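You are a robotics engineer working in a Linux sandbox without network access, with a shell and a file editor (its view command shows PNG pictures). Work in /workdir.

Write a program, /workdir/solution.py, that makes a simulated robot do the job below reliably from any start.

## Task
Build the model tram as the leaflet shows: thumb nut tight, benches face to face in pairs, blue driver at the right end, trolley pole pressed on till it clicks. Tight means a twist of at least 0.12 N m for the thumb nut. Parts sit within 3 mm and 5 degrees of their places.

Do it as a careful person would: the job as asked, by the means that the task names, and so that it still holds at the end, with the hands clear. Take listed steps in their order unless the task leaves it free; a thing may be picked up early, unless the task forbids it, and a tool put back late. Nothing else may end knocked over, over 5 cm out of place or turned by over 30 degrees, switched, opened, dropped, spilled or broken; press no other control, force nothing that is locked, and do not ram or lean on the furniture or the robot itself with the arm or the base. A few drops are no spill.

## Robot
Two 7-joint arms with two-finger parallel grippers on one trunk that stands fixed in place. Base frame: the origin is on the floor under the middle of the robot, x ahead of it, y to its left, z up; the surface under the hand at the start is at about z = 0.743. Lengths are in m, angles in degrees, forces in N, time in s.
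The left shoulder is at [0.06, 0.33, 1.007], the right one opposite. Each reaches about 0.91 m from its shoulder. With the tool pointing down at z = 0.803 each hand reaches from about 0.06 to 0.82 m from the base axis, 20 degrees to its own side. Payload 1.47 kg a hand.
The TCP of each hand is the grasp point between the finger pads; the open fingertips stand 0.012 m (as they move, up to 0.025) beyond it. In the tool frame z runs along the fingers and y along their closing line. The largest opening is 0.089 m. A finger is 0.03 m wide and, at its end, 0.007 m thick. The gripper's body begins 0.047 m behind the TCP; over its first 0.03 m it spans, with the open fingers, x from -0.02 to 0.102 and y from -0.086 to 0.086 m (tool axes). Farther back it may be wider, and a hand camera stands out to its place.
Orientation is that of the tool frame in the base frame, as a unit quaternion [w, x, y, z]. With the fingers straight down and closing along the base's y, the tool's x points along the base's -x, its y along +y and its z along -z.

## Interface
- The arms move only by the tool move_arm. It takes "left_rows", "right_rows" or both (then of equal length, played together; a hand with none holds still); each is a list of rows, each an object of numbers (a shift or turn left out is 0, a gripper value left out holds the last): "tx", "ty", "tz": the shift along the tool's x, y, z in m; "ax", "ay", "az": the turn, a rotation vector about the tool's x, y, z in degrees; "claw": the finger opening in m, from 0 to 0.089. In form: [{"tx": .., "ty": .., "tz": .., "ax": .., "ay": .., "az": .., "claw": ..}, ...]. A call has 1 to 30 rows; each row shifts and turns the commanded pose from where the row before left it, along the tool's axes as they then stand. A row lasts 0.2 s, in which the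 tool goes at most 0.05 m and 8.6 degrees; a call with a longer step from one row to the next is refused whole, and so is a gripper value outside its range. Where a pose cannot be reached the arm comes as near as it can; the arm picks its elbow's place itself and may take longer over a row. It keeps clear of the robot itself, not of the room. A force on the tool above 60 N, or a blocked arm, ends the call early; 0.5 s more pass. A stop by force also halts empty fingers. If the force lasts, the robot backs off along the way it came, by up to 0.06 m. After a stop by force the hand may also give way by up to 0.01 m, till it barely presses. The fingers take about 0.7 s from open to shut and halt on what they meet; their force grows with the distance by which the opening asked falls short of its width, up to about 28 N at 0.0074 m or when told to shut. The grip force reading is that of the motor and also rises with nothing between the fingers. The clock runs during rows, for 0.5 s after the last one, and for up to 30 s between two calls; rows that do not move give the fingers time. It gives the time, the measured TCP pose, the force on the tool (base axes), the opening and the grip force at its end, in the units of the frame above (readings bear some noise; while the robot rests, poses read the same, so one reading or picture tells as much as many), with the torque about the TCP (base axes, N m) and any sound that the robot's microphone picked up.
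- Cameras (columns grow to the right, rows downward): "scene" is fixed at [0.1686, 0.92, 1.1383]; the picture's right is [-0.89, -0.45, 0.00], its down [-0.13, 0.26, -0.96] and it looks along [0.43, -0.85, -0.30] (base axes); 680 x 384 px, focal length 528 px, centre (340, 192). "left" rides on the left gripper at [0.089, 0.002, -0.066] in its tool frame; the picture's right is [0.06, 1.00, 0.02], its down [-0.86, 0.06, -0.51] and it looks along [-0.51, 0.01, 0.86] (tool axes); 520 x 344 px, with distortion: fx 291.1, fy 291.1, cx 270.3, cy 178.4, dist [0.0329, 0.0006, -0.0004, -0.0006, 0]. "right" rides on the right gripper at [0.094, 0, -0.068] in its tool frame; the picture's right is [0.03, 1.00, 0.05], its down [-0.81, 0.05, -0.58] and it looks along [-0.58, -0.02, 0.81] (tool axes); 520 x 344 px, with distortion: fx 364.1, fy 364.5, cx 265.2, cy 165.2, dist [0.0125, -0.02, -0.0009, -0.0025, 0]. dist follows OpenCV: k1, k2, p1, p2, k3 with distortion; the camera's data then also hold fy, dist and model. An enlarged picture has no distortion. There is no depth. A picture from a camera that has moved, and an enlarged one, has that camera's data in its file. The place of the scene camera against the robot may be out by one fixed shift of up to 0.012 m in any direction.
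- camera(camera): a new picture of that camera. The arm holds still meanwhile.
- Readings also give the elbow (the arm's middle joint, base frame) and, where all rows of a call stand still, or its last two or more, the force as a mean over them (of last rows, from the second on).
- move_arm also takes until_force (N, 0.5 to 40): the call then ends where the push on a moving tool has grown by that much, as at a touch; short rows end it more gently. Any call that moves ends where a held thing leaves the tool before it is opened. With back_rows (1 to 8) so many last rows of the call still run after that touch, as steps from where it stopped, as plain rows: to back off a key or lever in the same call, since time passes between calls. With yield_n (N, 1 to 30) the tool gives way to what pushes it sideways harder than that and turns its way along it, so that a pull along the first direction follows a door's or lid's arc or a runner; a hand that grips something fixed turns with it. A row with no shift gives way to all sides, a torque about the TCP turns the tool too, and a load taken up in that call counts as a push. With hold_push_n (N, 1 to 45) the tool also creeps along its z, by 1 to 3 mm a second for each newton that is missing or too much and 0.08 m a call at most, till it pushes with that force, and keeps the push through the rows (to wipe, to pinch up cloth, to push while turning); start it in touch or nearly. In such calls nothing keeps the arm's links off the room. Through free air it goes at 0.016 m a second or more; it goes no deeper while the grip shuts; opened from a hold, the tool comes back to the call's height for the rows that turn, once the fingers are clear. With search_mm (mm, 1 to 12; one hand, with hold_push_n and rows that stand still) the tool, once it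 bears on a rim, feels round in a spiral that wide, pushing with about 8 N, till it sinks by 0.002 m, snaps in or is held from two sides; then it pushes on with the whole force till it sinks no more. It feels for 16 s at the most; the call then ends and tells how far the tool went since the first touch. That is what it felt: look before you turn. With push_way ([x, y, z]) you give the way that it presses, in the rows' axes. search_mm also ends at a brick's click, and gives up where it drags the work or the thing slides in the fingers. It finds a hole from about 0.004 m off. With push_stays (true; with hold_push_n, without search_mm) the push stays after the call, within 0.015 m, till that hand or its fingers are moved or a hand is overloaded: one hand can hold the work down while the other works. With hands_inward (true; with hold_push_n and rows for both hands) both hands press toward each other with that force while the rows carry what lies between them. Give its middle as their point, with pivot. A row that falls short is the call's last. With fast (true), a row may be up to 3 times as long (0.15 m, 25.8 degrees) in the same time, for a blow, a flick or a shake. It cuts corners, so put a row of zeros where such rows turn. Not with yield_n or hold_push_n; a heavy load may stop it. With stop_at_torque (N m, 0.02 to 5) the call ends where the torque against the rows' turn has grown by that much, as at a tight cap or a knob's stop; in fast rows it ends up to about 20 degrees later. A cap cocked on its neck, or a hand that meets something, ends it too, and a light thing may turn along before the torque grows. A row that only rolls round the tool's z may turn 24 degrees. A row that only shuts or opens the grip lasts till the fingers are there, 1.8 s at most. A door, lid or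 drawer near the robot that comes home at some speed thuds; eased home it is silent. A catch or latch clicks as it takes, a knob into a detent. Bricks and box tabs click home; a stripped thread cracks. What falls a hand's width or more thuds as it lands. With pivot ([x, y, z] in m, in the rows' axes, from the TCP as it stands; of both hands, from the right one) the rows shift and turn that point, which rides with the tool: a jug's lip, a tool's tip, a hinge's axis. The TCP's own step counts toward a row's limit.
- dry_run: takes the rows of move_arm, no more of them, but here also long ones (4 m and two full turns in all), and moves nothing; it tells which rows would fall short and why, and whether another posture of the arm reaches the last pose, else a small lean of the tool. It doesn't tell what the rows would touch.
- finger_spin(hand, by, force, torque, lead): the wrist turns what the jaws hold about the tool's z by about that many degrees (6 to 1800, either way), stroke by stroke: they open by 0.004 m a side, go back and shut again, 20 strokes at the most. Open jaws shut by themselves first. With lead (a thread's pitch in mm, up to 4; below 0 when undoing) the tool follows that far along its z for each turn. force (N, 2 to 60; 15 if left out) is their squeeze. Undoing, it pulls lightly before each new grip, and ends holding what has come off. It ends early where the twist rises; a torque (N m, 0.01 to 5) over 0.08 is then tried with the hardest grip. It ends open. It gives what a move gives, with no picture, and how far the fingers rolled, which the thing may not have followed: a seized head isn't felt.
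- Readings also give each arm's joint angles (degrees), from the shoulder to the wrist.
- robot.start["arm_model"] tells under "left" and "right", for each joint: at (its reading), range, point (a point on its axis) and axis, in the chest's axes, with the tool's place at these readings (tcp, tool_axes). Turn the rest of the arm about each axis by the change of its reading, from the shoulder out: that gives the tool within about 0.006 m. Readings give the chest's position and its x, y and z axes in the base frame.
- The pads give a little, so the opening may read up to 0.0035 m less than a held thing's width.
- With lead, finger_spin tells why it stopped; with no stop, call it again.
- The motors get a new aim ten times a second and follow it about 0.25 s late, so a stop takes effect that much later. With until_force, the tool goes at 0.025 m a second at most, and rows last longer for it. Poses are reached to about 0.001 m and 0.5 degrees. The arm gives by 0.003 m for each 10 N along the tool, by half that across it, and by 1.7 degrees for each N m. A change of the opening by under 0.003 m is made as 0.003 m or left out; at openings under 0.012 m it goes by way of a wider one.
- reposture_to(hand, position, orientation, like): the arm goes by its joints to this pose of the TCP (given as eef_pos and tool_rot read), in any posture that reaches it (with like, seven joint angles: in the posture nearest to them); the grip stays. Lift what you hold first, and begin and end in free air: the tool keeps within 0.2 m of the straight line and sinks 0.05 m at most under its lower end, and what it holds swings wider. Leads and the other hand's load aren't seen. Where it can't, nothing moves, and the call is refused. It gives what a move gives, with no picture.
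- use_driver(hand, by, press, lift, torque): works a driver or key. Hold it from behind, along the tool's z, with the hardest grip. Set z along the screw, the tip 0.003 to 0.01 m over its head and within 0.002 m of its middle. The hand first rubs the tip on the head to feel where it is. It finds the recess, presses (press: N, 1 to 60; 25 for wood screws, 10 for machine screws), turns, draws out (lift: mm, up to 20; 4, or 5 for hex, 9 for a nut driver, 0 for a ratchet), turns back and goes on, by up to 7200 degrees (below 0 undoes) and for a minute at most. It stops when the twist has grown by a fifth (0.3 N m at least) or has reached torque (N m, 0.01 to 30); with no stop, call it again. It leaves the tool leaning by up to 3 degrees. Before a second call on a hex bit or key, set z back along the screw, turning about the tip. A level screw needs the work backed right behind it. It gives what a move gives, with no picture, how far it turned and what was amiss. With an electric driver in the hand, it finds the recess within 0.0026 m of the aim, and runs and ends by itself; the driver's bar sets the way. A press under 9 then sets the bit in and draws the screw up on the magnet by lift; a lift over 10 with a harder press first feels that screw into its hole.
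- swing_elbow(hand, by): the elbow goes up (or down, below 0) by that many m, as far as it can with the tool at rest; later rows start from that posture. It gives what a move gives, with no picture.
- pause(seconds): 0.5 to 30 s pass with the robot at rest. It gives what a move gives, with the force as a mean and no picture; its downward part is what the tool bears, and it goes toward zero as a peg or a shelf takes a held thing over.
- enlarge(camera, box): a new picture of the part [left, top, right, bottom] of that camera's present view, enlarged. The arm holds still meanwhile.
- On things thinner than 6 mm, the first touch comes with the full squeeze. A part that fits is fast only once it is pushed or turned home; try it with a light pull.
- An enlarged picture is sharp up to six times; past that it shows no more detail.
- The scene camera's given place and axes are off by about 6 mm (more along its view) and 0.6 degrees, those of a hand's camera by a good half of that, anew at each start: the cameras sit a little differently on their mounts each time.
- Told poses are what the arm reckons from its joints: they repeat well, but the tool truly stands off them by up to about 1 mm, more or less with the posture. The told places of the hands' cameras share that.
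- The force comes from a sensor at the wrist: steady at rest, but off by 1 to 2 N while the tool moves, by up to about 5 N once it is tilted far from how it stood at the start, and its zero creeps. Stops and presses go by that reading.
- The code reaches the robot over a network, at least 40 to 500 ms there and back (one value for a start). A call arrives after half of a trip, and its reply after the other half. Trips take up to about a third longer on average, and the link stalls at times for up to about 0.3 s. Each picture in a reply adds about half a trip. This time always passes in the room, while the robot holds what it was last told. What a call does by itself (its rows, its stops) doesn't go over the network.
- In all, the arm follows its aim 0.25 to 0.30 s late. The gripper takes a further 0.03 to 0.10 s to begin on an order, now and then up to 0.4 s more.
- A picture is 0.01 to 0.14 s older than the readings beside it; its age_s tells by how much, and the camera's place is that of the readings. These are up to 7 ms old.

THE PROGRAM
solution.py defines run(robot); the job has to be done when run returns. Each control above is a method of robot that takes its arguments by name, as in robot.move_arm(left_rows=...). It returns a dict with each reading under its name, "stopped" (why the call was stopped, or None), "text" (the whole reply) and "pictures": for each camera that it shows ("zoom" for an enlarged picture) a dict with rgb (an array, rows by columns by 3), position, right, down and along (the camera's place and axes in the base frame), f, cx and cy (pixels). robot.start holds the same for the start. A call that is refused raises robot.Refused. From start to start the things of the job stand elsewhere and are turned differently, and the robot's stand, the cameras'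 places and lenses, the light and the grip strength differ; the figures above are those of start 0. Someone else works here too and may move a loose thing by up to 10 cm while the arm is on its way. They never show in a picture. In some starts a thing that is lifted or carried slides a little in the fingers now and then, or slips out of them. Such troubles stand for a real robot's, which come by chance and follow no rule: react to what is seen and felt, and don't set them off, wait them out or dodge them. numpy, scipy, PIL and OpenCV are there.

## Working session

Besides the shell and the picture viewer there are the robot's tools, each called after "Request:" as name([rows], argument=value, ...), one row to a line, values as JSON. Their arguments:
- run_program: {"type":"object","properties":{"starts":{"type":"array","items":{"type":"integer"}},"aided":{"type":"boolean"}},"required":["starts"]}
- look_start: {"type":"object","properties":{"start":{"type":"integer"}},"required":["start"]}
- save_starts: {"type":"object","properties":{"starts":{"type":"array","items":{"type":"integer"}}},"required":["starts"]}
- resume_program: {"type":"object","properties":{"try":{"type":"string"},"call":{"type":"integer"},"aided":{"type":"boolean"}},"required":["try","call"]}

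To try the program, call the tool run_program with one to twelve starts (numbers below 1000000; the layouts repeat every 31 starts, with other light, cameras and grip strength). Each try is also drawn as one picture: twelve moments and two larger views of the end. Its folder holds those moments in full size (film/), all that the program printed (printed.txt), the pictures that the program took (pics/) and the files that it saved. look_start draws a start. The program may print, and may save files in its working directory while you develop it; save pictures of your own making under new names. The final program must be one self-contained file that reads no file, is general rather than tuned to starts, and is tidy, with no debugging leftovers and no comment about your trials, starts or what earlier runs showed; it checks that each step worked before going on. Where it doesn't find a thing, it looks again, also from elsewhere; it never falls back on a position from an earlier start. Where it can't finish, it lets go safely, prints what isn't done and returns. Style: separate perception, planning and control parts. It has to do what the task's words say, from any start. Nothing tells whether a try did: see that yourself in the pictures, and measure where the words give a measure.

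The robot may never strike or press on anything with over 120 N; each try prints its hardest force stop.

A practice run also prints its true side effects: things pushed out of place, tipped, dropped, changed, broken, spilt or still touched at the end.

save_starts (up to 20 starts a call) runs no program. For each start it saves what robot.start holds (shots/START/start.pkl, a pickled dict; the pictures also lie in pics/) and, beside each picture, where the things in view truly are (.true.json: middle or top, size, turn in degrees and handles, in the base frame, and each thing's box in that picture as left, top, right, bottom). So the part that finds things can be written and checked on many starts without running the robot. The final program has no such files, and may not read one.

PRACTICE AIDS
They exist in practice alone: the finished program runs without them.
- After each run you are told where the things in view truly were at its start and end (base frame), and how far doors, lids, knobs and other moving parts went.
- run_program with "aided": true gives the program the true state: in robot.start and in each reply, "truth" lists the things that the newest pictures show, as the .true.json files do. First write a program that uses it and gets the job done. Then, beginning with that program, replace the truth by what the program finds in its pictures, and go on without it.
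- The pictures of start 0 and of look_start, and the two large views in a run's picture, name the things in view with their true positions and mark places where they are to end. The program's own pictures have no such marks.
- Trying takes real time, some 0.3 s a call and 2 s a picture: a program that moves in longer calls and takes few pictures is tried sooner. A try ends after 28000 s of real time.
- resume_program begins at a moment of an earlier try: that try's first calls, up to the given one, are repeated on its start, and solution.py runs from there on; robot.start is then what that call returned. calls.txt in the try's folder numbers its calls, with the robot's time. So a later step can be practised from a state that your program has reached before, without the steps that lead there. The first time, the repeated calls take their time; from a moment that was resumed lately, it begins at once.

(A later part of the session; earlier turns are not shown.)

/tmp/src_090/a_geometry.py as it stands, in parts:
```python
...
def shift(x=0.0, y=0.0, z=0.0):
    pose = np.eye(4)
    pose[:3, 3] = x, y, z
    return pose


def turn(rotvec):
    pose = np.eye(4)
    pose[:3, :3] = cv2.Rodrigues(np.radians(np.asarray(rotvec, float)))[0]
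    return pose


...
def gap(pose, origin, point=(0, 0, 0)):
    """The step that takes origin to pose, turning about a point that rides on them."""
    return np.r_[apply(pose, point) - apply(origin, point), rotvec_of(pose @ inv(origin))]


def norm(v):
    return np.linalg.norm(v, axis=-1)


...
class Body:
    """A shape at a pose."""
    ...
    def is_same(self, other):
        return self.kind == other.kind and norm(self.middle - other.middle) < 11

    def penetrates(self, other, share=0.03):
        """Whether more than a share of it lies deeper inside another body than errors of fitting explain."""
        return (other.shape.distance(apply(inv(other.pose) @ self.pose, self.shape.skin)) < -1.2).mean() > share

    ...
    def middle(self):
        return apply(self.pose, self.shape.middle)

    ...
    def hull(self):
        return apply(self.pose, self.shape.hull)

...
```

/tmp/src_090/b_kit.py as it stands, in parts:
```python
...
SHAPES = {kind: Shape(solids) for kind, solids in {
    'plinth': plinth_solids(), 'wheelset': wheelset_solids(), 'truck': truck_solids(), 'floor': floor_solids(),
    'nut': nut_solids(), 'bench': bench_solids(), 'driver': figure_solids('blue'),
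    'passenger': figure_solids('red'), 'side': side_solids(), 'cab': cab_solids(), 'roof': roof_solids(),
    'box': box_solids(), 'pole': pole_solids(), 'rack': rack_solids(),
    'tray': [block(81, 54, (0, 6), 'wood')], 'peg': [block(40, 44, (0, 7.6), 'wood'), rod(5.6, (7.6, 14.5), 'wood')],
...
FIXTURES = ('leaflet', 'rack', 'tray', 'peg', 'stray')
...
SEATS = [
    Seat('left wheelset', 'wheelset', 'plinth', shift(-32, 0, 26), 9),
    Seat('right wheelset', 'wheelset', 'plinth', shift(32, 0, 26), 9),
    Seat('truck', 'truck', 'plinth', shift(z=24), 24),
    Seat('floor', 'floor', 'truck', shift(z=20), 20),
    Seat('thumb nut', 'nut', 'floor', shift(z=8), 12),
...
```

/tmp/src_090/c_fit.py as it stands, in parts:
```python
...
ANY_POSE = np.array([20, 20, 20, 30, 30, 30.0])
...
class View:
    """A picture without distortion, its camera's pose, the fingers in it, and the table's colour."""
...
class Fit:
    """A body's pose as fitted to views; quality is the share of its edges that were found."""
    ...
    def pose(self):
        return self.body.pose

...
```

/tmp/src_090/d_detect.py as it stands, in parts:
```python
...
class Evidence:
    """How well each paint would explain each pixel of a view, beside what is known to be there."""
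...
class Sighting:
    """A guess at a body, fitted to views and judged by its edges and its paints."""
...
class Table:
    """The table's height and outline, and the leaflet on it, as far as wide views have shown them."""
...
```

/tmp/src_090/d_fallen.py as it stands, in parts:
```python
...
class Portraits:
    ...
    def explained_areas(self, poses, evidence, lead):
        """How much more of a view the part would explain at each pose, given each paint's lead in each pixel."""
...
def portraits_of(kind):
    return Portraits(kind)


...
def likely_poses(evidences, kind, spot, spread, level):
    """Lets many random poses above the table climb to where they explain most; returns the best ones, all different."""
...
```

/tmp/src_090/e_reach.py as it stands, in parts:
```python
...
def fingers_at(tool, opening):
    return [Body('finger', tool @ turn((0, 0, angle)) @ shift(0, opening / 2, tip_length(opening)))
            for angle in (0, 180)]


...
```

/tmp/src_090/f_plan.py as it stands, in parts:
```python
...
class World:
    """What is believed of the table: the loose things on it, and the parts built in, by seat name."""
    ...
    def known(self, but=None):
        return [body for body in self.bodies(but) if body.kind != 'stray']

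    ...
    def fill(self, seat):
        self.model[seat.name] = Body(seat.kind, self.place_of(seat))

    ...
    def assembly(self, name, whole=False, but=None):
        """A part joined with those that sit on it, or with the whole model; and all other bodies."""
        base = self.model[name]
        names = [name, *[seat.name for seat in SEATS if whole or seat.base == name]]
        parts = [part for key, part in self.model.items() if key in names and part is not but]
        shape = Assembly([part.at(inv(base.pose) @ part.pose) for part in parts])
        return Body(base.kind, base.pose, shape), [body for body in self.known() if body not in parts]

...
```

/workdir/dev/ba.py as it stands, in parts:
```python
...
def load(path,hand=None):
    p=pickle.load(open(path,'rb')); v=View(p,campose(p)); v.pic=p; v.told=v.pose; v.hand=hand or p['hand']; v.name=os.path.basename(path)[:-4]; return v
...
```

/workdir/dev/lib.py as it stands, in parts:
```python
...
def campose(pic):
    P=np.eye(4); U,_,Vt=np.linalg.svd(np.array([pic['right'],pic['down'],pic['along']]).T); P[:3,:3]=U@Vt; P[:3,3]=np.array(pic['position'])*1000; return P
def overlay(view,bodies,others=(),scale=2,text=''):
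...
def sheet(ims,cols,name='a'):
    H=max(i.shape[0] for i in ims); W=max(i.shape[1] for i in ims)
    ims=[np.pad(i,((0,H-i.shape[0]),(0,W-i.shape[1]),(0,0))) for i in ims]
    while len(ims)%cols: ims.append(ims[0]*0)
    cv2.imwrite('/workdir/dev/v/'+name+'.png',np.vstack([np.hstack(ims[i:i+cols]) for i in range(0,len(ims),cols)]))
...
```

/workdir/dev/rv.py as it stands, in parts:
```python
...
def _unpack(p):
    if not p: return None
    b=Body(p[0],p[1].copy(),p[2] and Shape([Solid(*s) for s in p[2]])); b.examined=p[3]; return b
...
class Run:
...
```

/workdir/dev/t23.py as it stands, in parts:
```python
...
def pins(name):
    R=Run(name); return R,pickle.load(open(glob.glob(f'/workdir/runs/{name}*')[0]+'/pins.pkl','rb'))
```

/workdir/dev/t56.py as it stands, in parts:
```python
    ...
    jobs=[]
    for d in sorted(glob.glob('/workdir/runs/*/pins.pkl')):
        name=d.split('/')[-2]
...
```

View /workdir/dev/v/b.png

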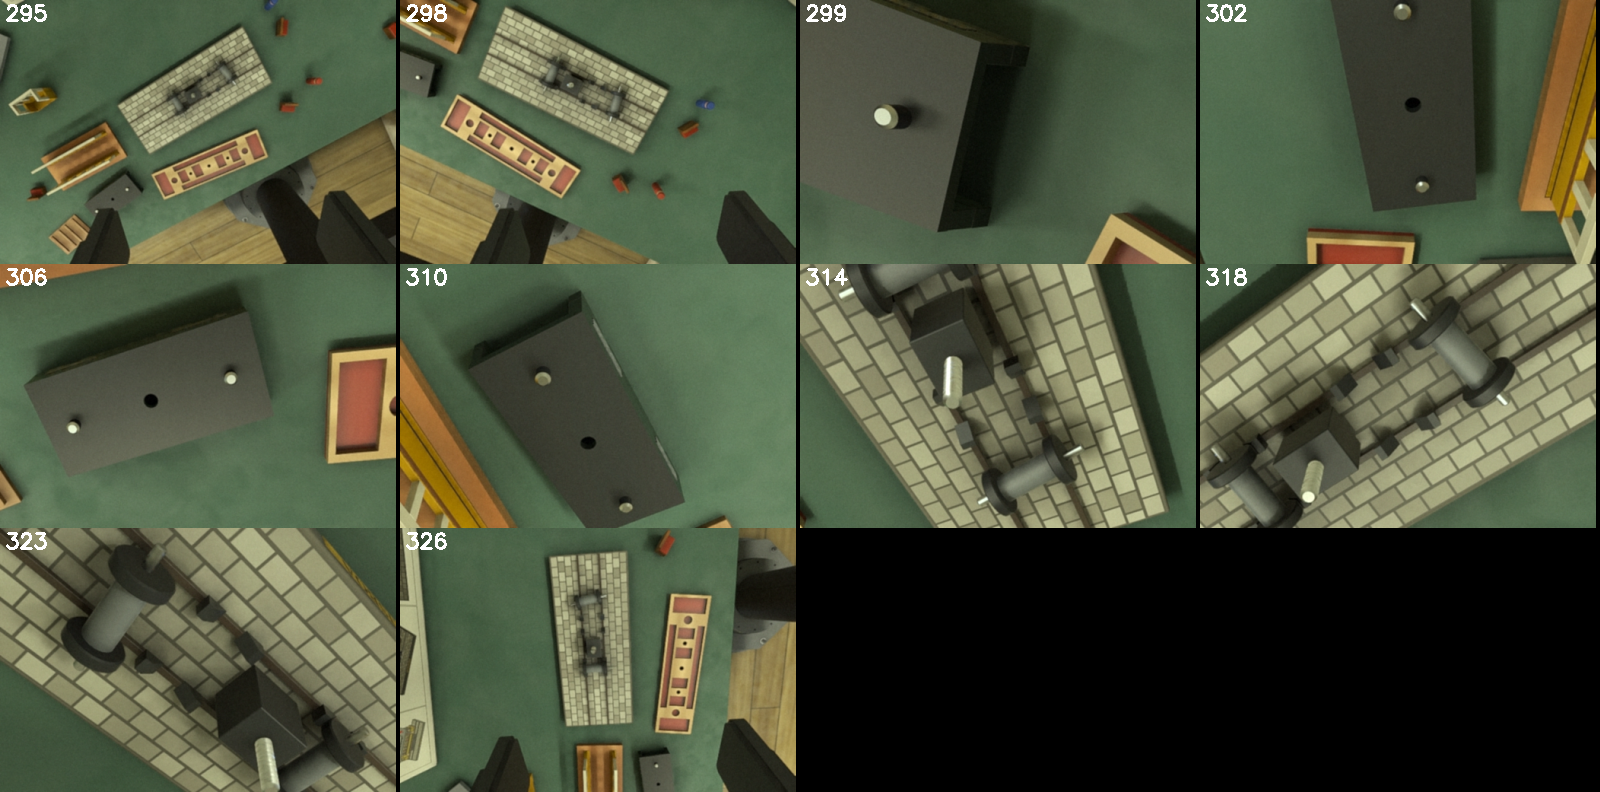

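View /workdir/dev/v/a.png

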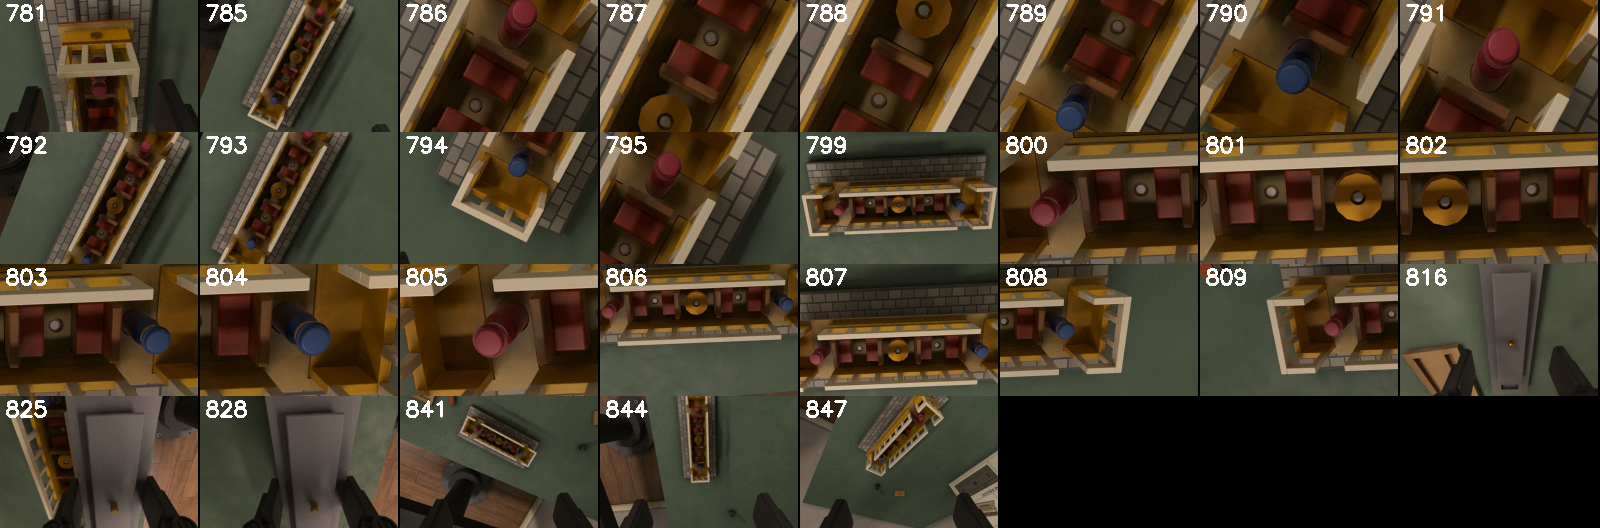

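```bash
cd /workdir/dev && sed -n 1,275p ../src/i_hands.py; python3 - <<'E'
import json,glob,os
d='/workdir/runs/090_start235'
fs=[f for _,f in sorted((int(os.path.basename(f).split('_')[0]),f) for f in glob.glob(d+'/pics/*zoom.json'))]
calls=[int(l.split()[0]) for l in open(d+'/calls.txt') if 'enlarge' in l]
for n,f in zip(calls,fs):
    if 816<=n<=847: j=json.load(open(f)); print(n,os.path.basename(f),j['position'],j['along'],j['f'])
E
cat probe.py; ls ../runs/090_start235/film
```

```text
# ======================================================================================
# Control: taking, handing over, setting down and building in
# ======================================================================================

class Hands:
    """Carries out plans, checking each step by touch and by sight."""
    STROKE, PITCH = 240.0, 1.0
    ASTRIDE, SQUARE, OFF_BOTTOM, THIN = 9.0, 0.7, 0.5, 3.0
    PECKS = [0.45 * np.sqrt(k) * apply(turn(Z * 137.5 * k), X)[:2] for k in range(20)]
    PECKS_ASLANT = [(x, 0) for x in (0, 0, 1.1, -1.1, 2.2, -2.2)]

    def __init__(self, rig, eyes, world):
        self.rig, self.eyes, self.world = rig, eyes, world

    def take(self, plan):
        arm, body = self._approach(plan, plan.width + SPREAD), plan.body
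        way_out = Planner(self.world, body).way_out(plan.tool, plan.width, plan.side)
        if way_out is None:
            raise Changed(f'the {body.kind} lies too far under the model for this grip')
        self._grasp(arm, plan)
        self.world.loose.remove(body)
        if self.world.overhangs(apply(body.pose, body.shape.skin), 10):
            self._draw_out(arm, way_out)
        else:
            arm.follow([shift(z=14) @ arm.aim], 5)
        return arm

    def _draw_out(self, arm, way_out):
        """Feels its way out from under the model with the held part, and then up past the floor."""
        start = shift(z=2) @ arm.pose
        for goal in (start, way_out @ start, shift(z=30) @ way_out @ start):
            if arm.feel(goal, 2):
                caught = arm.carried
                self._let_go(arm)
                raise Lost(f'the {caught.kind} caught on the model', caught.kind, caught.middle)

    def slide(self, plan):
        arm, way = self._approach(plan, 0), shift(*(plan.goal - plan.body.pose)[:2, 3])
        self._come_down(arm, plan)
        self.world.loose.remove(plan.body)
        if plan.manner == 'pushing':
            arm.feel(way @ arm.pose, 4, 6)
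        else:
            arm.bear_down(5, [{}] * 4 + rows_through(arm.aim, [way @ arm.aim], 3))
        self._back_off(arm)

    def draw_model(self, plan):
        arm = self.rig.use(plan.side)
        arm.set_opening(plan.width + SPREAD)
        self.rig.reach(arm, plan.tool @ BACKED_OFF)
        self._grasp(arm, plan)
        start, arm.load = arm.pose, None
        arm.feel(shift(*(plan.goal - plan.body.pose)[:2, 3]) @ start, 4, 15)
        self.world.move_model(plan.body, shift(*(arm.pose - start)[:2, 3]) @ plan.body.pose)
        self._let_go(arm)
        self.eyes.find_model()

    def _approach(self, plan, opening):
        """Brings a hand before the body of a plan and takes a last look at that; returns the arm."""
        arm, expected = self.rig.use(plan.side), plan.tool
        arm.set_opening(opening)
        self.rig.reach(arm, expected @ BACKED_OFF)
        self.eyes.locate(arm, plan.body)
        if norm(gap(plan.tool, expected)) > 7:
            raise Changed(f'the {plan.body.kind} lies a little differently')
        return arm

    def _come_down(self, arm, plan):
        """Feels its way to a grip; around a thin thing it feels on, lest the fingertips shut above it."""
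        tool = plan.tool
        arm.settle(tool @ BACKED_OFF, 1)
        touched = arm.feel(tool @ shift(z=-5), 5) or arm.feel(tool, 1.5)
        if touched and norm(gap(arm.pose, tool)[:3]) > 3:
            self._back_off(arm)
            raise Setback(f'the fingers met something on their way to the {plan.body.kind}')
        if not touched and 0 < plan.width < self.THIN:
            touched = arm.feel(shift(z=-5) @ tool, 0.7, 3)
        if touched:
            arm.follow([shift(z=1.5) @ arm.aim])

    def _grasp(self, arm, plan):
        body, tool = plan.body, plan.tool
        self._come_down(arm, plan)
        arm.set_opening(0)
        arm.width = max(arm.opening, 4) if plan.manner == 'rough' else plan.width
        if not arm.holds():
            self._let_go(arm)
            raise Setback(f'the fingers did not close on the {body.kind}')
        nominal = inv(plan.grip)
        arm.load = body.at(nudge(nominal, gap(inv(arm.pose) @ tool, np.eye(4)) * (1, 0, 1, 0, 1, 0), np.zeros(3)))
        arm.load.examined = True

    def _back_off(self, arm):
        arm.follow([within_reach(arm.aim @ BACKED_OFF, arm.side)], 12)

    def _let_go(self, arm):
        arm.load = None
        arm.set_opening(arm.width + 10)
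        self._back_off(arm)

    def hand_over(self, giver, plan):
        """Lets the other hand take the held part, and returns that arm."""
        onward, taker = plan.onward, self.rig.arms[plan.onward.side]
        self.eyes.check_load(giver, [giver.picture(giver.carried.surroundings(10))])
        self.rig.reach(giver, plan.goal @ inv(giver.load.pose))
        taker.set_opening(onward.width + SPREAD)
        self.rig.reach(taker, giver.carried.pose @ onward.grip @ BACKED_OFF, [giver.hand, giver.carried])
        views = [arm.picture(giver.carried.surroundings(10)) for arm in (giver, taker)]
        views[1].fingers += views[0].fingers
        self.eyes.check_load(giver, views)
        self._grasp(taker, replace(onward, body=giver.carried))
        self._let_go(giver)
        giver.follow([STEP_ASIDE[giver.side] @ giver.aim])
        self.rig.park(giver)
        self.eyes.check_load(taker, [taker.picture(taker.carried.surroundings(5))], HANDED_OVER)
        return taker

    def set_down(self, arm, plan):
        """Stands the held part on the table; if it was turned over, it will be looked at again."""
        goal = plan.goal
        self.rig.reach(arm, shift(z=22) @ goal @ inv(arm.load.pose))
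        self.eyes.check_load(arm, [arm.picture(arm.carried.surroundings(10))])
        arm.settle(shift(z=10) @ goal @ inv(arm.load.pose), 1)
        body = self._lower(arm, goal)
        body.examined = True
        if goal[2, :3] @ plan.body.pose[2, :3] < 0.999:
            self.eyes.doubt(body)

    def put_away(self, arm, on_the_spot=False):
        """Frees a hand of a part that may have turned in it, feeling its way down from well above the table."""
        arm.load.examined = False
        if not on_the_spot:
            goals = Planner(self.world, arm.carried).set_downs(arm)
            self.rig.reach_any(arm, (shift(z=40) @ goal @ inv(arm.load.pose) for goal in goals))
        return self._lower(arm, shift(z=self.world.table.level - arm.carried.hull[:, 2].min()) @ arm.carried.pose)

    def _lower(self, arm, goal):
        arm.feel(shift(z=-5) @ goal @ inv(arm.load.pose), 1.5, 3)
        body = arm.load.at(shift(*(arm.carried.pose - goal)[:2, 3]) @ goal)
        self.world.note(body)
        self._let_go(arm)
        return body

    def build_in(self, arm, seat, plan):
        """Brings the held part over its seat, lowers it in and lets go."""
        if seat.kind == 'pole':
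            self.rig.listen()
        likeness = inv(plan.ending)
        arm.load.pose = arm.load.pose @ likeness
        self.rig.reach_any(arm, easiest_first(lookouts(self.world, seat) @ inv(arm.load.pose), arm.side))
        self.eyes.line_up(arm, seat, True)
        if not is_grip_usable(seat.kind, gap(arm.load.pose, inv(plan.grip) @ likeness)):
            raise Setback(f'the {seat.name} slid too far in the fingers')
        entry = best_entry(arm, self.world.place_of(seat))
        hover = self._tool_over(arm, seat, seat.depth + 4, slanted(entry, (-1.5, -1.5)))
        arm.settle(shift(z=arm.pose[2, 3] - hover[2, 3]) @ hover, 1)
        if arm.feel(hover, 4):
            raise Setback(f'the {seat.name} met something above its place')
        self._insert(arm, seat, entry)
        if seat.kind == 'nut':
            return self._tighten(arm, seat)
        self.world.fill(seat)
        self.world.unchecked.append(seat)
        self._let_go(arm)
        if seat.kind == 'pole' and not self.rig.clicked:
            self.eyes.check_heading(arm, seat)
        self.eyes.check_seated(arm, seat)
        self.world.unchecked.remove(seat)

    def _tool_over(self, arm, seat, height, slant=np.eye(4)):
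        return shift(z=height) @ self.world.place_of(seat) @ slant @ inv(arm.load.pose)

    def _height(self, arm, seat):
        return arm.carried.pose[2, 3] - self.world.place_of(seat)[2, 3]

    def _insert(self, arm, seat, entry):
        """Lowers the part till it bears, at slightly different spots till it sinks as far as it goes without force."""
        for attempt, (x, y) in enumerate(self.PECKS_ASLANT if entry else self.PECKS):
            if entry or attempt % 5 == 0:
                self.eyes.line_up(arm, seat, False)
            if entry:
                self._slip_in(arm, seat, entry, 2.5 if attempt else 1.5, shift(x, y))
            else:
                arm.settle(self._tool_over(arm, seat, seat.depth + 3, shift(x, y)), 2)
            arm.feel(self._tool_over(arm, seat, 3 if seat.kind == 'pole' else -5, shift(x, y)), 1.5)
            if self._height(arm, seat) < LOOSE_HEIGHTS.get(seat.kind, 0) + 2.7:
                return
            arm.follow([shift(z=4) @ arm.aim])
            if entry and attempt in (0, 3):
                self._feel_rim(arm, seat)
        raise Setback(f'the {seat.name} does not go in')

    def _feel_rim(self, arm, seat):
        """Stands the held part on the rim of its pocket, to learn how far it has slid along the fingers."""
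        aside = shift(y=2.5)
        arm.follow([shift(z=4) @ arm.aim])
        arm.settle(self._tool_over(arm, seat, self._height(arm, seat), aside), 1)
        if arm.feel(self._tool_over(arm, seat, 0, aside), 1.5):
            arm.load.pose = inv(arm.pose) @ shift(z=seat.depth - self._height(arm, seat)) @ arm.carried.pose
        arm.follow([shift(z=4) @ arm.aim])

    def _slip_in(self, arm, seat, entry, leeway, aside):
        """Dips a corner of the foot into its pocket, then slides it to each wall in turn and rights it there."""
        offsets, shares = [-leeway, -leeway], [1, 1]
        slants = [aside @ slanted(entry, offsets)]
        dipped = self._tool_over(arm, seat, 0, slants[0])
        arm.settle(shift(z=seat.depth + 2.5) @ dipped, 1)
        arm.feel(shift(z=self.OFF_BOTTOM) @ dipped, 1.2, 3)
        height = max(self.OFF_BOTTOM, arm.pose[2, 3] - dipped[2, 3] - 1)
        for k in range(len(entry)):
            for offsets[k], shares[k] in ((leeway / 2, 1), (leeway, 0), (0, 0)):
                slants.append(aside @ slanted(entry, offsets, shares))
        arm.follow([nudge(self._tool_over(arm, seat, height, slant), arm.offset) for slant in slants], 1)

    def _tighten(self, arm, seat):
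        """Screws the nut tight while the other hand keeps the plinth from turning along."""
        helper = self._hold_down(arm)
        if self._screw_down(arm, seat):
            self.world.fill(seat)
            with contextlib.suppress(Setback):
                self._square_floor(arm, helper)
        with contextlib.suppress(Setback):
            self._let_go(arm)
            helper.follow([shift(z=10) @ helper.aim], 5)
            self._back_off(helper)
            self.rig.park(arm)
            self.eyes.find_model()
        if seat.name not in self.world.model:
            raise GiveUp('the thumb nut does not get tight')

    def _hold_down(self, turning):
        helper = self.rig.arms[OTHER[turning.side]]
        helper.set_opening(0)
        tools = holding_down(self.world, helper.side)
        self.rig.reach_any(helper, (shift(z=10) @ tool @ BACKED_OFF for tool in tools), [turning.hand])
        helper.settle(helper.aim @ inv(BACKED_OFF), 1)
        if not helper.feel(shift(z=-16) @ helper.pose, 1.5):
            raise Setback('the plinth was not felt')
        helper.bear_down(14, [{}] * 12, push_stays=True)
        return helper

    def _screw_down(self, arm, seat):
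        """Turns the nut down its post stroke by stroke, and tells whether it got tight."""
        height = min(self._height(arm, seat), LOOSE_HEIGHTS['nut'])
        for _ in range(20):
            with contextlib.suppress(Setback):
                arm.set_opening(arm.width + 10)
                arm.twist(30 * round((arm.roll - self.STROKE / 2) / 30), 23)
                way = self.world.place_of(seat)[:3, 3] + Z * height - arm.carried.pose[:3, 3]
                arm.settle(shift(*way) @ arm.pose, 1)
                roll, unloaded = arm.roll, arm.torque[2]
                arm.set_opening(0)
                arm.twist(self.STROKE, 6 if height < 1.5 else 20, stop_at_torque=0.12)
                height = max(0.0, height - self.PITCH * (roll - arm.roll) / 360)
                if height < 2.5 and (arm.stopped or arm.torque[2] - unloaded > 0.08) \
                        and self._draw_tight(arm, unloaded):
                    return True
        return False

    def _draw_tight(self, arm, unloaded):
        """Turns on in small steps till the nut bears a twist well over the one asked for, as read at rest."""
        for twist in np.linspace(0.2, 0.15, 20):
            if arm.roll < -140:
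                break
            arm.twist(4, 2)
            if arm.torque[2] - unloaded > twist:
                return True
        return False

    def _square_floor(self, arm, helper):
        """Turns the floor back in line with the plinth if screwing has skewed it, and draws the nut tight again."""
        floor, (grips, _), on_nut = self.world.model['floor'], seating_grips('floor'), arm.pose
        grip = min(grips.poses, key=lambda grip: abs(Posture(floor.pose @ grip, arm.side).roll))
816 881_zoom.json [0.7419, 0.3742, 0.8738] [-0.1141, -0.5045, -0.8559] 336.8
825 890_zoom.json [0.5024, -0.1788, 0.9462] [0.0698, 0.5038, -0.861] 336.8
828 893_zoom.json [0.559, -0.1844, 0.9375] [0.0704, 0.5103, -0.8572] 336.8
841 907_zoom.json [0.6058, -0.0776, 1.2075] [-0.236, -0.1053, -0.9661] 351.1
844 910_zoom.json [0.5634, -0.0602, 1.1642] [-0.0283, -0.2539, -0.9668] 351.1
847 913_zoom.json [0.4538, 0.0532, 1.0696] [0.394, -0.5799, -0.713] 351.1
def run(robot):
    print(' | '.join(l for l in robot.start['text'].splitlines() if not l.startswith(('chest','truth')))[:1300])
    robot.enlarge(camera='scene', box=[300,0,680,215])
    raise SystemExit('probe only')
00_0s.png
01_73s.png
02_169s.png
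03_329s.png
04_635s.png
05_868s.png
06_1072s.png
07_1473s.png
08_2010s.png
09_2476s.png
10_2892s.png
11_3312s.png
```

```bash
cd /workdir/dev && sed -n 166,216p ../src/d_detect.py; grep -n "^COLOURS" -A 12 ../src/*.py | cut -d- -f3-; grep -n "def wheelset_solids" -A 8 ../src/b_kit.py; grep -n "def plinth_solids" -A 10 ../src/b_kit.py; sed -n 34,68p ../src/c_fit.py; cat > x1.py <<'E'
from lib import *
import json
d='/workdir/runs/090_start241'
fs=[f for _,f in sorted((int(os.path.basename(f).split('_')[0]),f) for f in glob.glob(d+'/pics/*zoom.json'))]
calls=[int(l.split()[0]) for l in open(d+'/calls.txt') if 'enlarge' in l]
F=dict(zip(calls,fs))
def view(n,green=None):
    j=json.load(open(F[n])); j['rgb']=cv2.imread(F[n][:-4]+'png')[...,::-1].copy()
    P=campose(j); return View(j,P,fingers_at(P@shift(0,400,100),80),green)
if __name__=='__main__':
    g=None; V={}
    for n in (298,299,302,306,310,314,318,323,326):
        V[n]=view(n,g); g=V[n].green; print(n,V[n].f,g)
    level=731.
    pl=Body('plinth',shift(620,39,level)@turn(Z*-92))
    w=World(Table(level)); w.model['plinth']=pl; w.fill(SEATS[0]); print(w.model['left wheelset'].middle)
    out=[]
    for n in (314,318,323):
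        v=V[n]; m,_=w.assembly('plinth',True)
        f=Fit(m,[v],(),np.array([5,5,2,.3,.3,1.]),8); f=Fit(f.body,[v],(),np.array([5,5,2,.3,.3,1.]),2); print(n,f.quality,gap(f.pose,m.pose))
        v.pose=m.pose@inv(f.pose)@v.pose; out.append((n,v.pose,v.green))
    pickle.dump(out,open('/tmp/x1.pkl','wb'))
    E=[Evidence(V[n],w.known()) for n in (314,318,323)]
    spot=np.array([620,-5,level+25.]); spread=15+SHAPES['wheelset'].radius/2
    G=likely_poses(E,'wheelset',spot,spread,level)
    for p in G:
        s=Sighting(E,Body('wheelset',p),ANY_POSE/2); print(Body('wheelset',p).middle,s.body.middle,round(s.fit.quality,2),round(s.paints,2),s.shown)
    b=w.model['left wheelset']; t=shift(621,-27,b.middle[2])@turn(Z*11)@shift(*-b.middle)@b.pose
    s=Sighting(E,Body('wheelset',t),ANY_POSE/2); P=portraits_of('wheelset')
    print('truth',s.body.middle,s.fit.quality,s.paints,s.shown,[P.explained_areas(s.body.pose[None],e,e.lead)/P.usual_area for e in E])
    ims=[overlay(e.view,[s.body,*w.known()],scale=1) for e in E]+[cv2.cvtColor((e.strange*255).astype('u1'),8) for e in E]
    sheet(ims,3)
E
python3 x1.py
```

```text
    def _cells(self, image, grid, cell):
        image = cv2.blur(image, (int(cell) | 1,) * 2)
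        return self.view.sample(grid, image) * self.view.shows(grid)

    def slide(self, body, blob, cache):
        """The body slid along its level to where it best explains a blob, and its score there."""
        view, sketch = self.view, Sketch(self.view, body)
        key = round(sketch.cell, 1)
        if key not in cache:
            grid = pixel_grid(blob.min(0) - 44 * sketch.cell, blob.max(0) + 44 * sketch.cell, sketch.cell)
            cache[key] = grid, *(self._cells(image, grid, sketch.cell) for image in (self.mask(blob), self.strange)), {}
        grid, own, strange, gains = cache[key]

        def summed(image, mask):
            return cv2.matchTemplate(image, mask.astype(np.float32), cv2.TM_CCORR)

        area = max(sketch.inside.sum(), 1)
        score = -0.4 * summed(strange, sketch.ring) / max(sketch.ring.sum(), 1)
        for paint in np.unique(sketch.paint[sketch.inside]):
            if paint not in gains:
                gains[paint] = self._cells(self.gain[paint], grid, sketch.cell)
            score += summed(gains[paint], sketch.inside & (sketch.paint == paint)) / area
        covered = summed(own, sketch.inside)
        score = np.where(covered < 0.1 * area, -1, score + 0.4 * covered / max(own.sum(), 1))
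        row, column = np.unravel_index(score.argmax(), score.shape)
        middle = view.on_level(view.project(body.middle) + grid[row, column] - sketch.grid[0, 0], body.middle[2])
        return score.max(), body.at(shift(*(middle - body.middle)) @ body.pose)

    def beside(self, body):
        return [other for other in self.known if not body.is_same(other)]

    def rate(self, body):
        """How well a body's paints match what shows of it, and which share of it shows."""
        sketch = Sketch(self.view, body, self.beside(body), 64)
        pixels = np.clip(np.rint(sketch.grid).astype(int), 0, self.view.size - 1)
        at = pixels[..., 1], pixels[..., 0]
        shown = self.view.shows(sketch.grid) & self.open[at]
        inside, ring = sketch.inside & shown, sketch.ring & shown
        if not inside.any():
            return 0.0, 0.0
        match = self.match[(sketch.paint, *at)]
        agree = 0.4 + 0.6 * match - 1.4 * self.match[0][at] * (1 - match)
        score = agree[inside].mean() - 0.4 * self.strange[at][ring].sum() / max(ring.sum(), 1)
        return score, inside.sum() / Sketch(self.view, body, (), 64).inside.sum()


def coverage(view, body, blob):
    """The share of a blob that lies within a body's outline."""
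    return silhouette(view, view.project(body.hull))[blob[:, 1], blob[:, 0]].mean()


../src/b_kit.py:7:COLOURS = {
    'table': (67, 85, 66), 'red': (115, 40, 37), 'blue': (33, 49, 90), 'brown': (70, 42, 26),
    'yellow': (125, 86, 13), 'cream': (170, 162, 140), 'brass': (90, 65, 10), 'wood': (140, 108, 72),
    'black': (36, 36, 34), 'grey': (89, 90, 90), 'steel': (105, 105, 98), 'cobble': (100, 94, 85),
    'kerb': (46, 43, 38), 'white': (150, 146, 135), 'skin': (115, 90, 62), 'finger': (30, 29, 25),
    'stripe': (75, 48, 22),
}
PAINT = {name: number for number, name in enumerate(COLOURS)}
ENDS = (-1, 1)
ALONG_X, ALONG_Y = turn((0, 90, 0)), turn((-90, 0, 0))


def plinth_solids():
31:def wheelset_solids():
32-    solids = [rod(21.8, (12.5, 17.5), 'black', sides=20), rod(21.8, (-17.5, -12.5), 'black', sides=20),
33-              rod(12, 25, 'grey'), rod(4, 52, 'steel')]
34-    return [solid.moved(ALONG_Y) for solid in solids]
35-
36-
37-def truck_solids():
38-    solids = [block(108, 50, (16, 20), 'black'), rod(6.8, (16, 20))]
39-    for end in ENDS:
19:def plinth_solids():
20-    solids = [block(260, 110, (0, 11.99), 'kerb'), block(260, 110, (11.97, 12), 'cobble'),
21-              block(60, (-55.4, -54), (1.5, 10), 'brass'), block(26, 20, (12, 40), 'black'),
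22-              lathe([(6, 40), (6, 62.5), (4, 64)], 'steel')]
23-    for y in (-15, 15):
24-        solids.append(block(260, 2.6, (12, 15), 'kerb', (0, y)))
25-        for x, way in itertools.product((-32, 32), ENDS):
26-            solids.append(Solid([(x + way * dx, y + dy, z) for dy in (-3, 3) for dx, z in
27-                                 ((5.2, 15), (5.2, 16.5), (11, 22.5), (14, 22.5), (14, 15))], 'black'))
28-    return solids
29-

def table_colour(image):
    """The colour of the greenest wide area in a picture."""
    smooth = cv2.blur(image, (9, 9))
    r, g, b = np.moveaxis(np.log(smooth + 4), -1, 0)
    greenness = np.minimum(g - r, g - b)
    return np.median(smooth[greenness > np.percentile(greenness, 95) - 0.08], 0)


class View:
    """A picture without distortion, its camera's pose, the fingers in it, and the table's colour."""

    def __init__(self, picture, pose, fingers=(), green=None):
        self.rgb, self.pose, self.fingers = picture['rgb'], pose, list(fingers)
        self.f, self.centre = picture['f'], np.array([picture['cx'], picture['cy']]) - 0.5
        self.size = np.array(self.rgb.shape[1::-1])
        self.soft = cv2.GaussianBlur(self.rgb.astype(np.float32), (0, 0), 0.7)
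        self.green = table_colour(self.soft) if green is None else green

    @property
    def eye(self):
        return self.pose[:3, 3]

    def project(self, points):
        local = apply(inv(self.pose), points)
        return local[..., :2] / np.maximum(local[..., 2:], 1) * self.f + self.centre

    def rays(self, pixels):
        flat = (np.asarray(pixels) - self.centre) / self.f
        return unit(np.concatenate([flat, np.ones_like(flat[..., :1])], -1) @ self.pose[:3, :3].T)

    def on_level(self, pixels, z):
        rays = self.rays(pixels)
        return self.eye + rays * (z - self.eye[2]) / np.minimum(rays[..., 2:], -1e-3)

298 317.9 [ 76.98 100.49  72.82]
299 1823.5 [ 76.98 100.49  72.82]
302 686.2 [ 76.98 100.49  72.82]
306 634.0 [ 76.98 100.49  72.82]
310 731.9 [ 76.98 100.49  72.82]
314 745.0 [ 76.98 100.49  72.82]
318 762.0 [ 76.98 100.49  72.82]
323 851.9 [ 76.98 100.49  72.82]
326 317.9 [ 76.98 100.49  72.82]
[621.12  70.98 757.  ]
314 0.7578126852632138 [-0.32 -1.04 -0.61  0.21 -0.06  0.47]
318 0.7761739769182344 [-0.99  0.57 -1.68 -0.09  0.52  0.35]
323 0.717043038515264 [ 0.32  0.75 -0.24 -0.19  0.67  0.45]
[621.02 -28.22 756.47] [620.67 -28.03 757.42] 0.71 0.92 1.0
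[581.56 -80.84 767.83] [580.04 -81.97 762.7 ] 0.48 0.86 0.03664416586306654
truth [620.67 -28.08 757.49] 0.7302228763543401 0.9203536422854294 1.0 [array([-0.04]), array([-0.06]), array([0.02])]
```

View /workdir/dev/v/a.png

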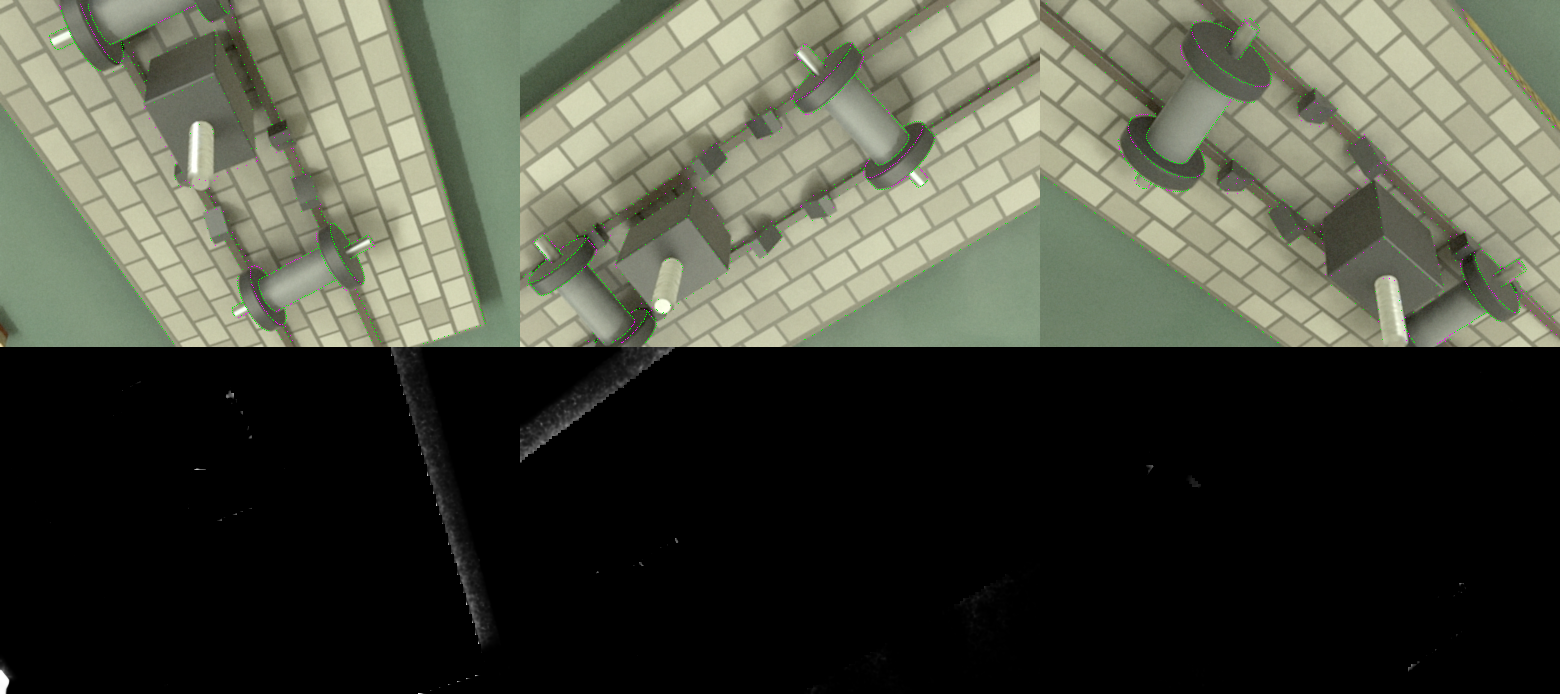

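```bash
cd /workdir/dev && cat > x2.py <<'E'
from rv import *
cv2.setNumThreads(1)
jobs=[]
for f in sorted(glob.glob('/workdir/runs/*/pins.pkl'),reverse=True):
    name=os.path.basename(os.path.dirname(f))
    for k,p in enumerate(pickle.load(open(f,'rb'))): jobs.append((name,k,p))
print(len(jobs),flush=True)
jobs.sort(key=lambda j:(j[2][1] not in('wheelset','truck','roof'),j[2][5] is not None,j[1]))
runs={}
for name,k,(ns,kind,spot,spread,known,res) in jobs:
    try:
        if name not in runs: runs.clear(); runs[name]=Run(name)
        R=runs[name]; V=[R.view(n) for n in ns]; level=V[0].world.table.level
        from rv import _unpack
        K=[_unpack(p) for p in known]; E=[Evidence(v,K) for v in V]; P=portraits_of(kind); r=_unpack(res)
        parts=[o for o in K if o.kind not in FIXTURES]
        for p in likely_poses(E,kind,spot,spread,level):
            s=Sighting(E,Body(kind,p),ANY_POSE/2); b=s.body
            ok=s.is_sound and not any(b.is_same(q) or b.penetrates(q) for q in parts) and b.hull[:,2].min()>level-5
            news=np.mean([P.explained_areas(b.pose[None],e,e.lead) for e in E])/P.usual_area
            if ok: print('C',name,ns[0],kind,f'{s.fit.quality:.2f} {news:.2f} {s.paints:.2f}','none' if r is None else int(norm(r.middle-b.middle)),b.middle.round(),flush=True)
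        print('D',kind,flush=True)
    except Exception as e: print('ERR',name,k,repr(e)[:80],flush=True)
E
(OMP_NUM_THREADS=1 OPENBLAS_NUM_THREADS=1 nohup nice timeout 900 python3 x2.py > /tmp/x2.txt 2>&1 &) ; cat > ../solution.py <<'E'
def run(robot):
    def show(r): print(' | '.join(l for l in r['text'].splitlines() if not l.startswith(('chest','truth','right','left_joint','left_elbow')))[:700])
    show(robot.start)
    robot.enlarge(camera='left', box=[0,0,520,344])
    robot.enlarge(camera='scene', box=[300,130,500,300])
    show(robot.move_arm(left_rows=[{}]*4))
    robot.enlarge(camera='left', box=[0,0,520,344])
    raise SystemExit('probe only')
E
```

```text
(no output)
```

Request:
resume_program(try="090_start235", call=831)

```text
start 235: the program crashed; ended at 1641 s after 4 calls; force stops 0; side effects: tram roof is still touched; picture: runs/091_start235/film.png
truly, at the start (base frame, m): cobbled plinth middle [0.721, -0.012, 0.772], turned -110.0 degrees; wheelset middle [0.456, -0.457, 0.751], turned -142.0 degrees; wheelset middle [0.834, -0.409, 0.751], turned 167.0 degrees; tram truck middle [0.519, 0.103, 0.753], turned 166.0 degrees; tram floor middle [0.577, -0.088, 0.744], turned 90.0 degrees; tram bench middle [0.498, -0.312, 0.754], turned 171.0 degrees; tram bench middle [0.452, -0.166, 0.754], turned 96.0 degrees; tram bench middle [0.718, -0.259, 0.754], turned -161.0 degrees; tram bench middle [0.607, -0.567, 0.754], turned -33.0 degrees; driver figure middle [0.649, -0.229, 0.759], turned 107.0 degrees; passenger figure middle [0.515, -0.393, 0.759], turned 144.0 degrees; tram side middle [0.6, 0.213, 0.772], turned -93.0 degrees; tram side middle [0.644, 0.21, 0.772], turned 87.0 degrees; tram cab middle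 [0.727, -0.201, 0.768], turned -95.0 degrees; tram cab middle [0.897, -0.344, 0.768], turned 36.0 degrees; tram roof middle [0.734, 0.288, 0.755], turned -101.0 degrees
truly, at the end (base frame, m): cobbled plinth middle [0.56, -0.1, 0.772], turned -96.0 degrees; tram truck middle [0.56, -0.101, 0.777], turned 84.0 degrees; tram floor middle [0.561, -0.101, 0.788], turned 84.0 degrees; tram bench middle [0.558, -0.126, 0.801], turned -96.0 degrees; tram bench middle [0.566, -0.048, 0.801], turned -96.0 degrees; tram bench middle [0.555, -0.155, 0.801], turned 84.0 degrees; tram bench middle [0.563, -0.078, 0.801], turned 84.0 degrees; passenger figure middle [0.568, -0.027, 0.806], turned -142.0 degrees; tram side middle [0.54, -0.1, 0.815], turned -96.0 degrees; tram side middle [0.582, -0.103, 0.815], turned 84.0 degrees; tram cab middle [0.551, -0.196, 0.815], turned -96.0 degrees; tram cab middle [0.571, -0.007, 0.815], turned 84.0 degrees; tram roof middle [0.561, -0.101, 0.852], turned 84.0 degrees; destination box middle [0.513, 0.25, 0.748], turned -30.0 degrees; destination box middle [0.619, 0.082, 0.748], turned -73.0 degrees; wall holder middle [0.622, 0.212, 0.744], turned -93.0 degrees
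time_s: 1637.1 | left_eef_pos: [0.5611, -0.1014, 0.8745] | left_tool_rot: [-0.001, -0.669, 0.743, -0.001] | left_ft_force: [0.0, -0.9, 1.9] | left_ft_torque: [0.13, 0.06, -0.02] | left_opening: 0.0328 | left_grip_force: 27.6 | left joints allow a turn about the tool's z of: [140.0, -240.0] | stopped in row 5 (left hand): the held thing left the tool; the commanded pose is now the measured one
time_s: 1640.3 | left_eef_pos: [0.561, -0.1015, 0.8745] | left_tool_rot: [-0.001, -0.669, 0.743, -0.002] | left_ft_force: [0.5, -0.5, 2.4] | left_mean force: [0.43, -0.13, 2.7] | left_ft_torque: [0.13, 0.07, -0.01] | left_opening: 0.0328 | left_grip_force: 27.6 | left joints allow a turn about the tool's z of: [140.0, -240.0]
probe only
```

```bash
cd /workdir && cp /tmp/solution_090.py solution.py; head -1 /tmp/x2.txt; grep -c ERR /tmp/x2.txt; grep ^D /tmp/x2.txt | sort | uniq -c | tr '\n' ' '; echo; awk '$1=="C" && $5+$6<=0.69 && $5>0.5' /tmp/x2.txt | sort -k5,5nr | head -30; cd dev; python3 - <<'E'
import glob,cv2,numpy as np
fs=sorted(glob.glob('/workdir/runs/091*/pics/*zoom.png'),key=lambda f:int(f.split('/')[-1].split('_')[0]))[-3:]
cv2.imwrite('v/a.png',np.hstack([cv2.resize(i,(i.shape[1]*347//i.shape[0],347)) for i in map(cv2.imread,fs)]))
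E
```

```text
926
0
      1 D bench       3 D cab       3 D passenger       5 D pole      82 D roof       2 D side      18 D truck      97 D wheelset 
C 051_start95 940 side 0.64 -0.03 0.91 none [567. -34. 793.]
C 051_start95 940 side 0.55 0.01 0.85 none [566. -35. 793.]
```

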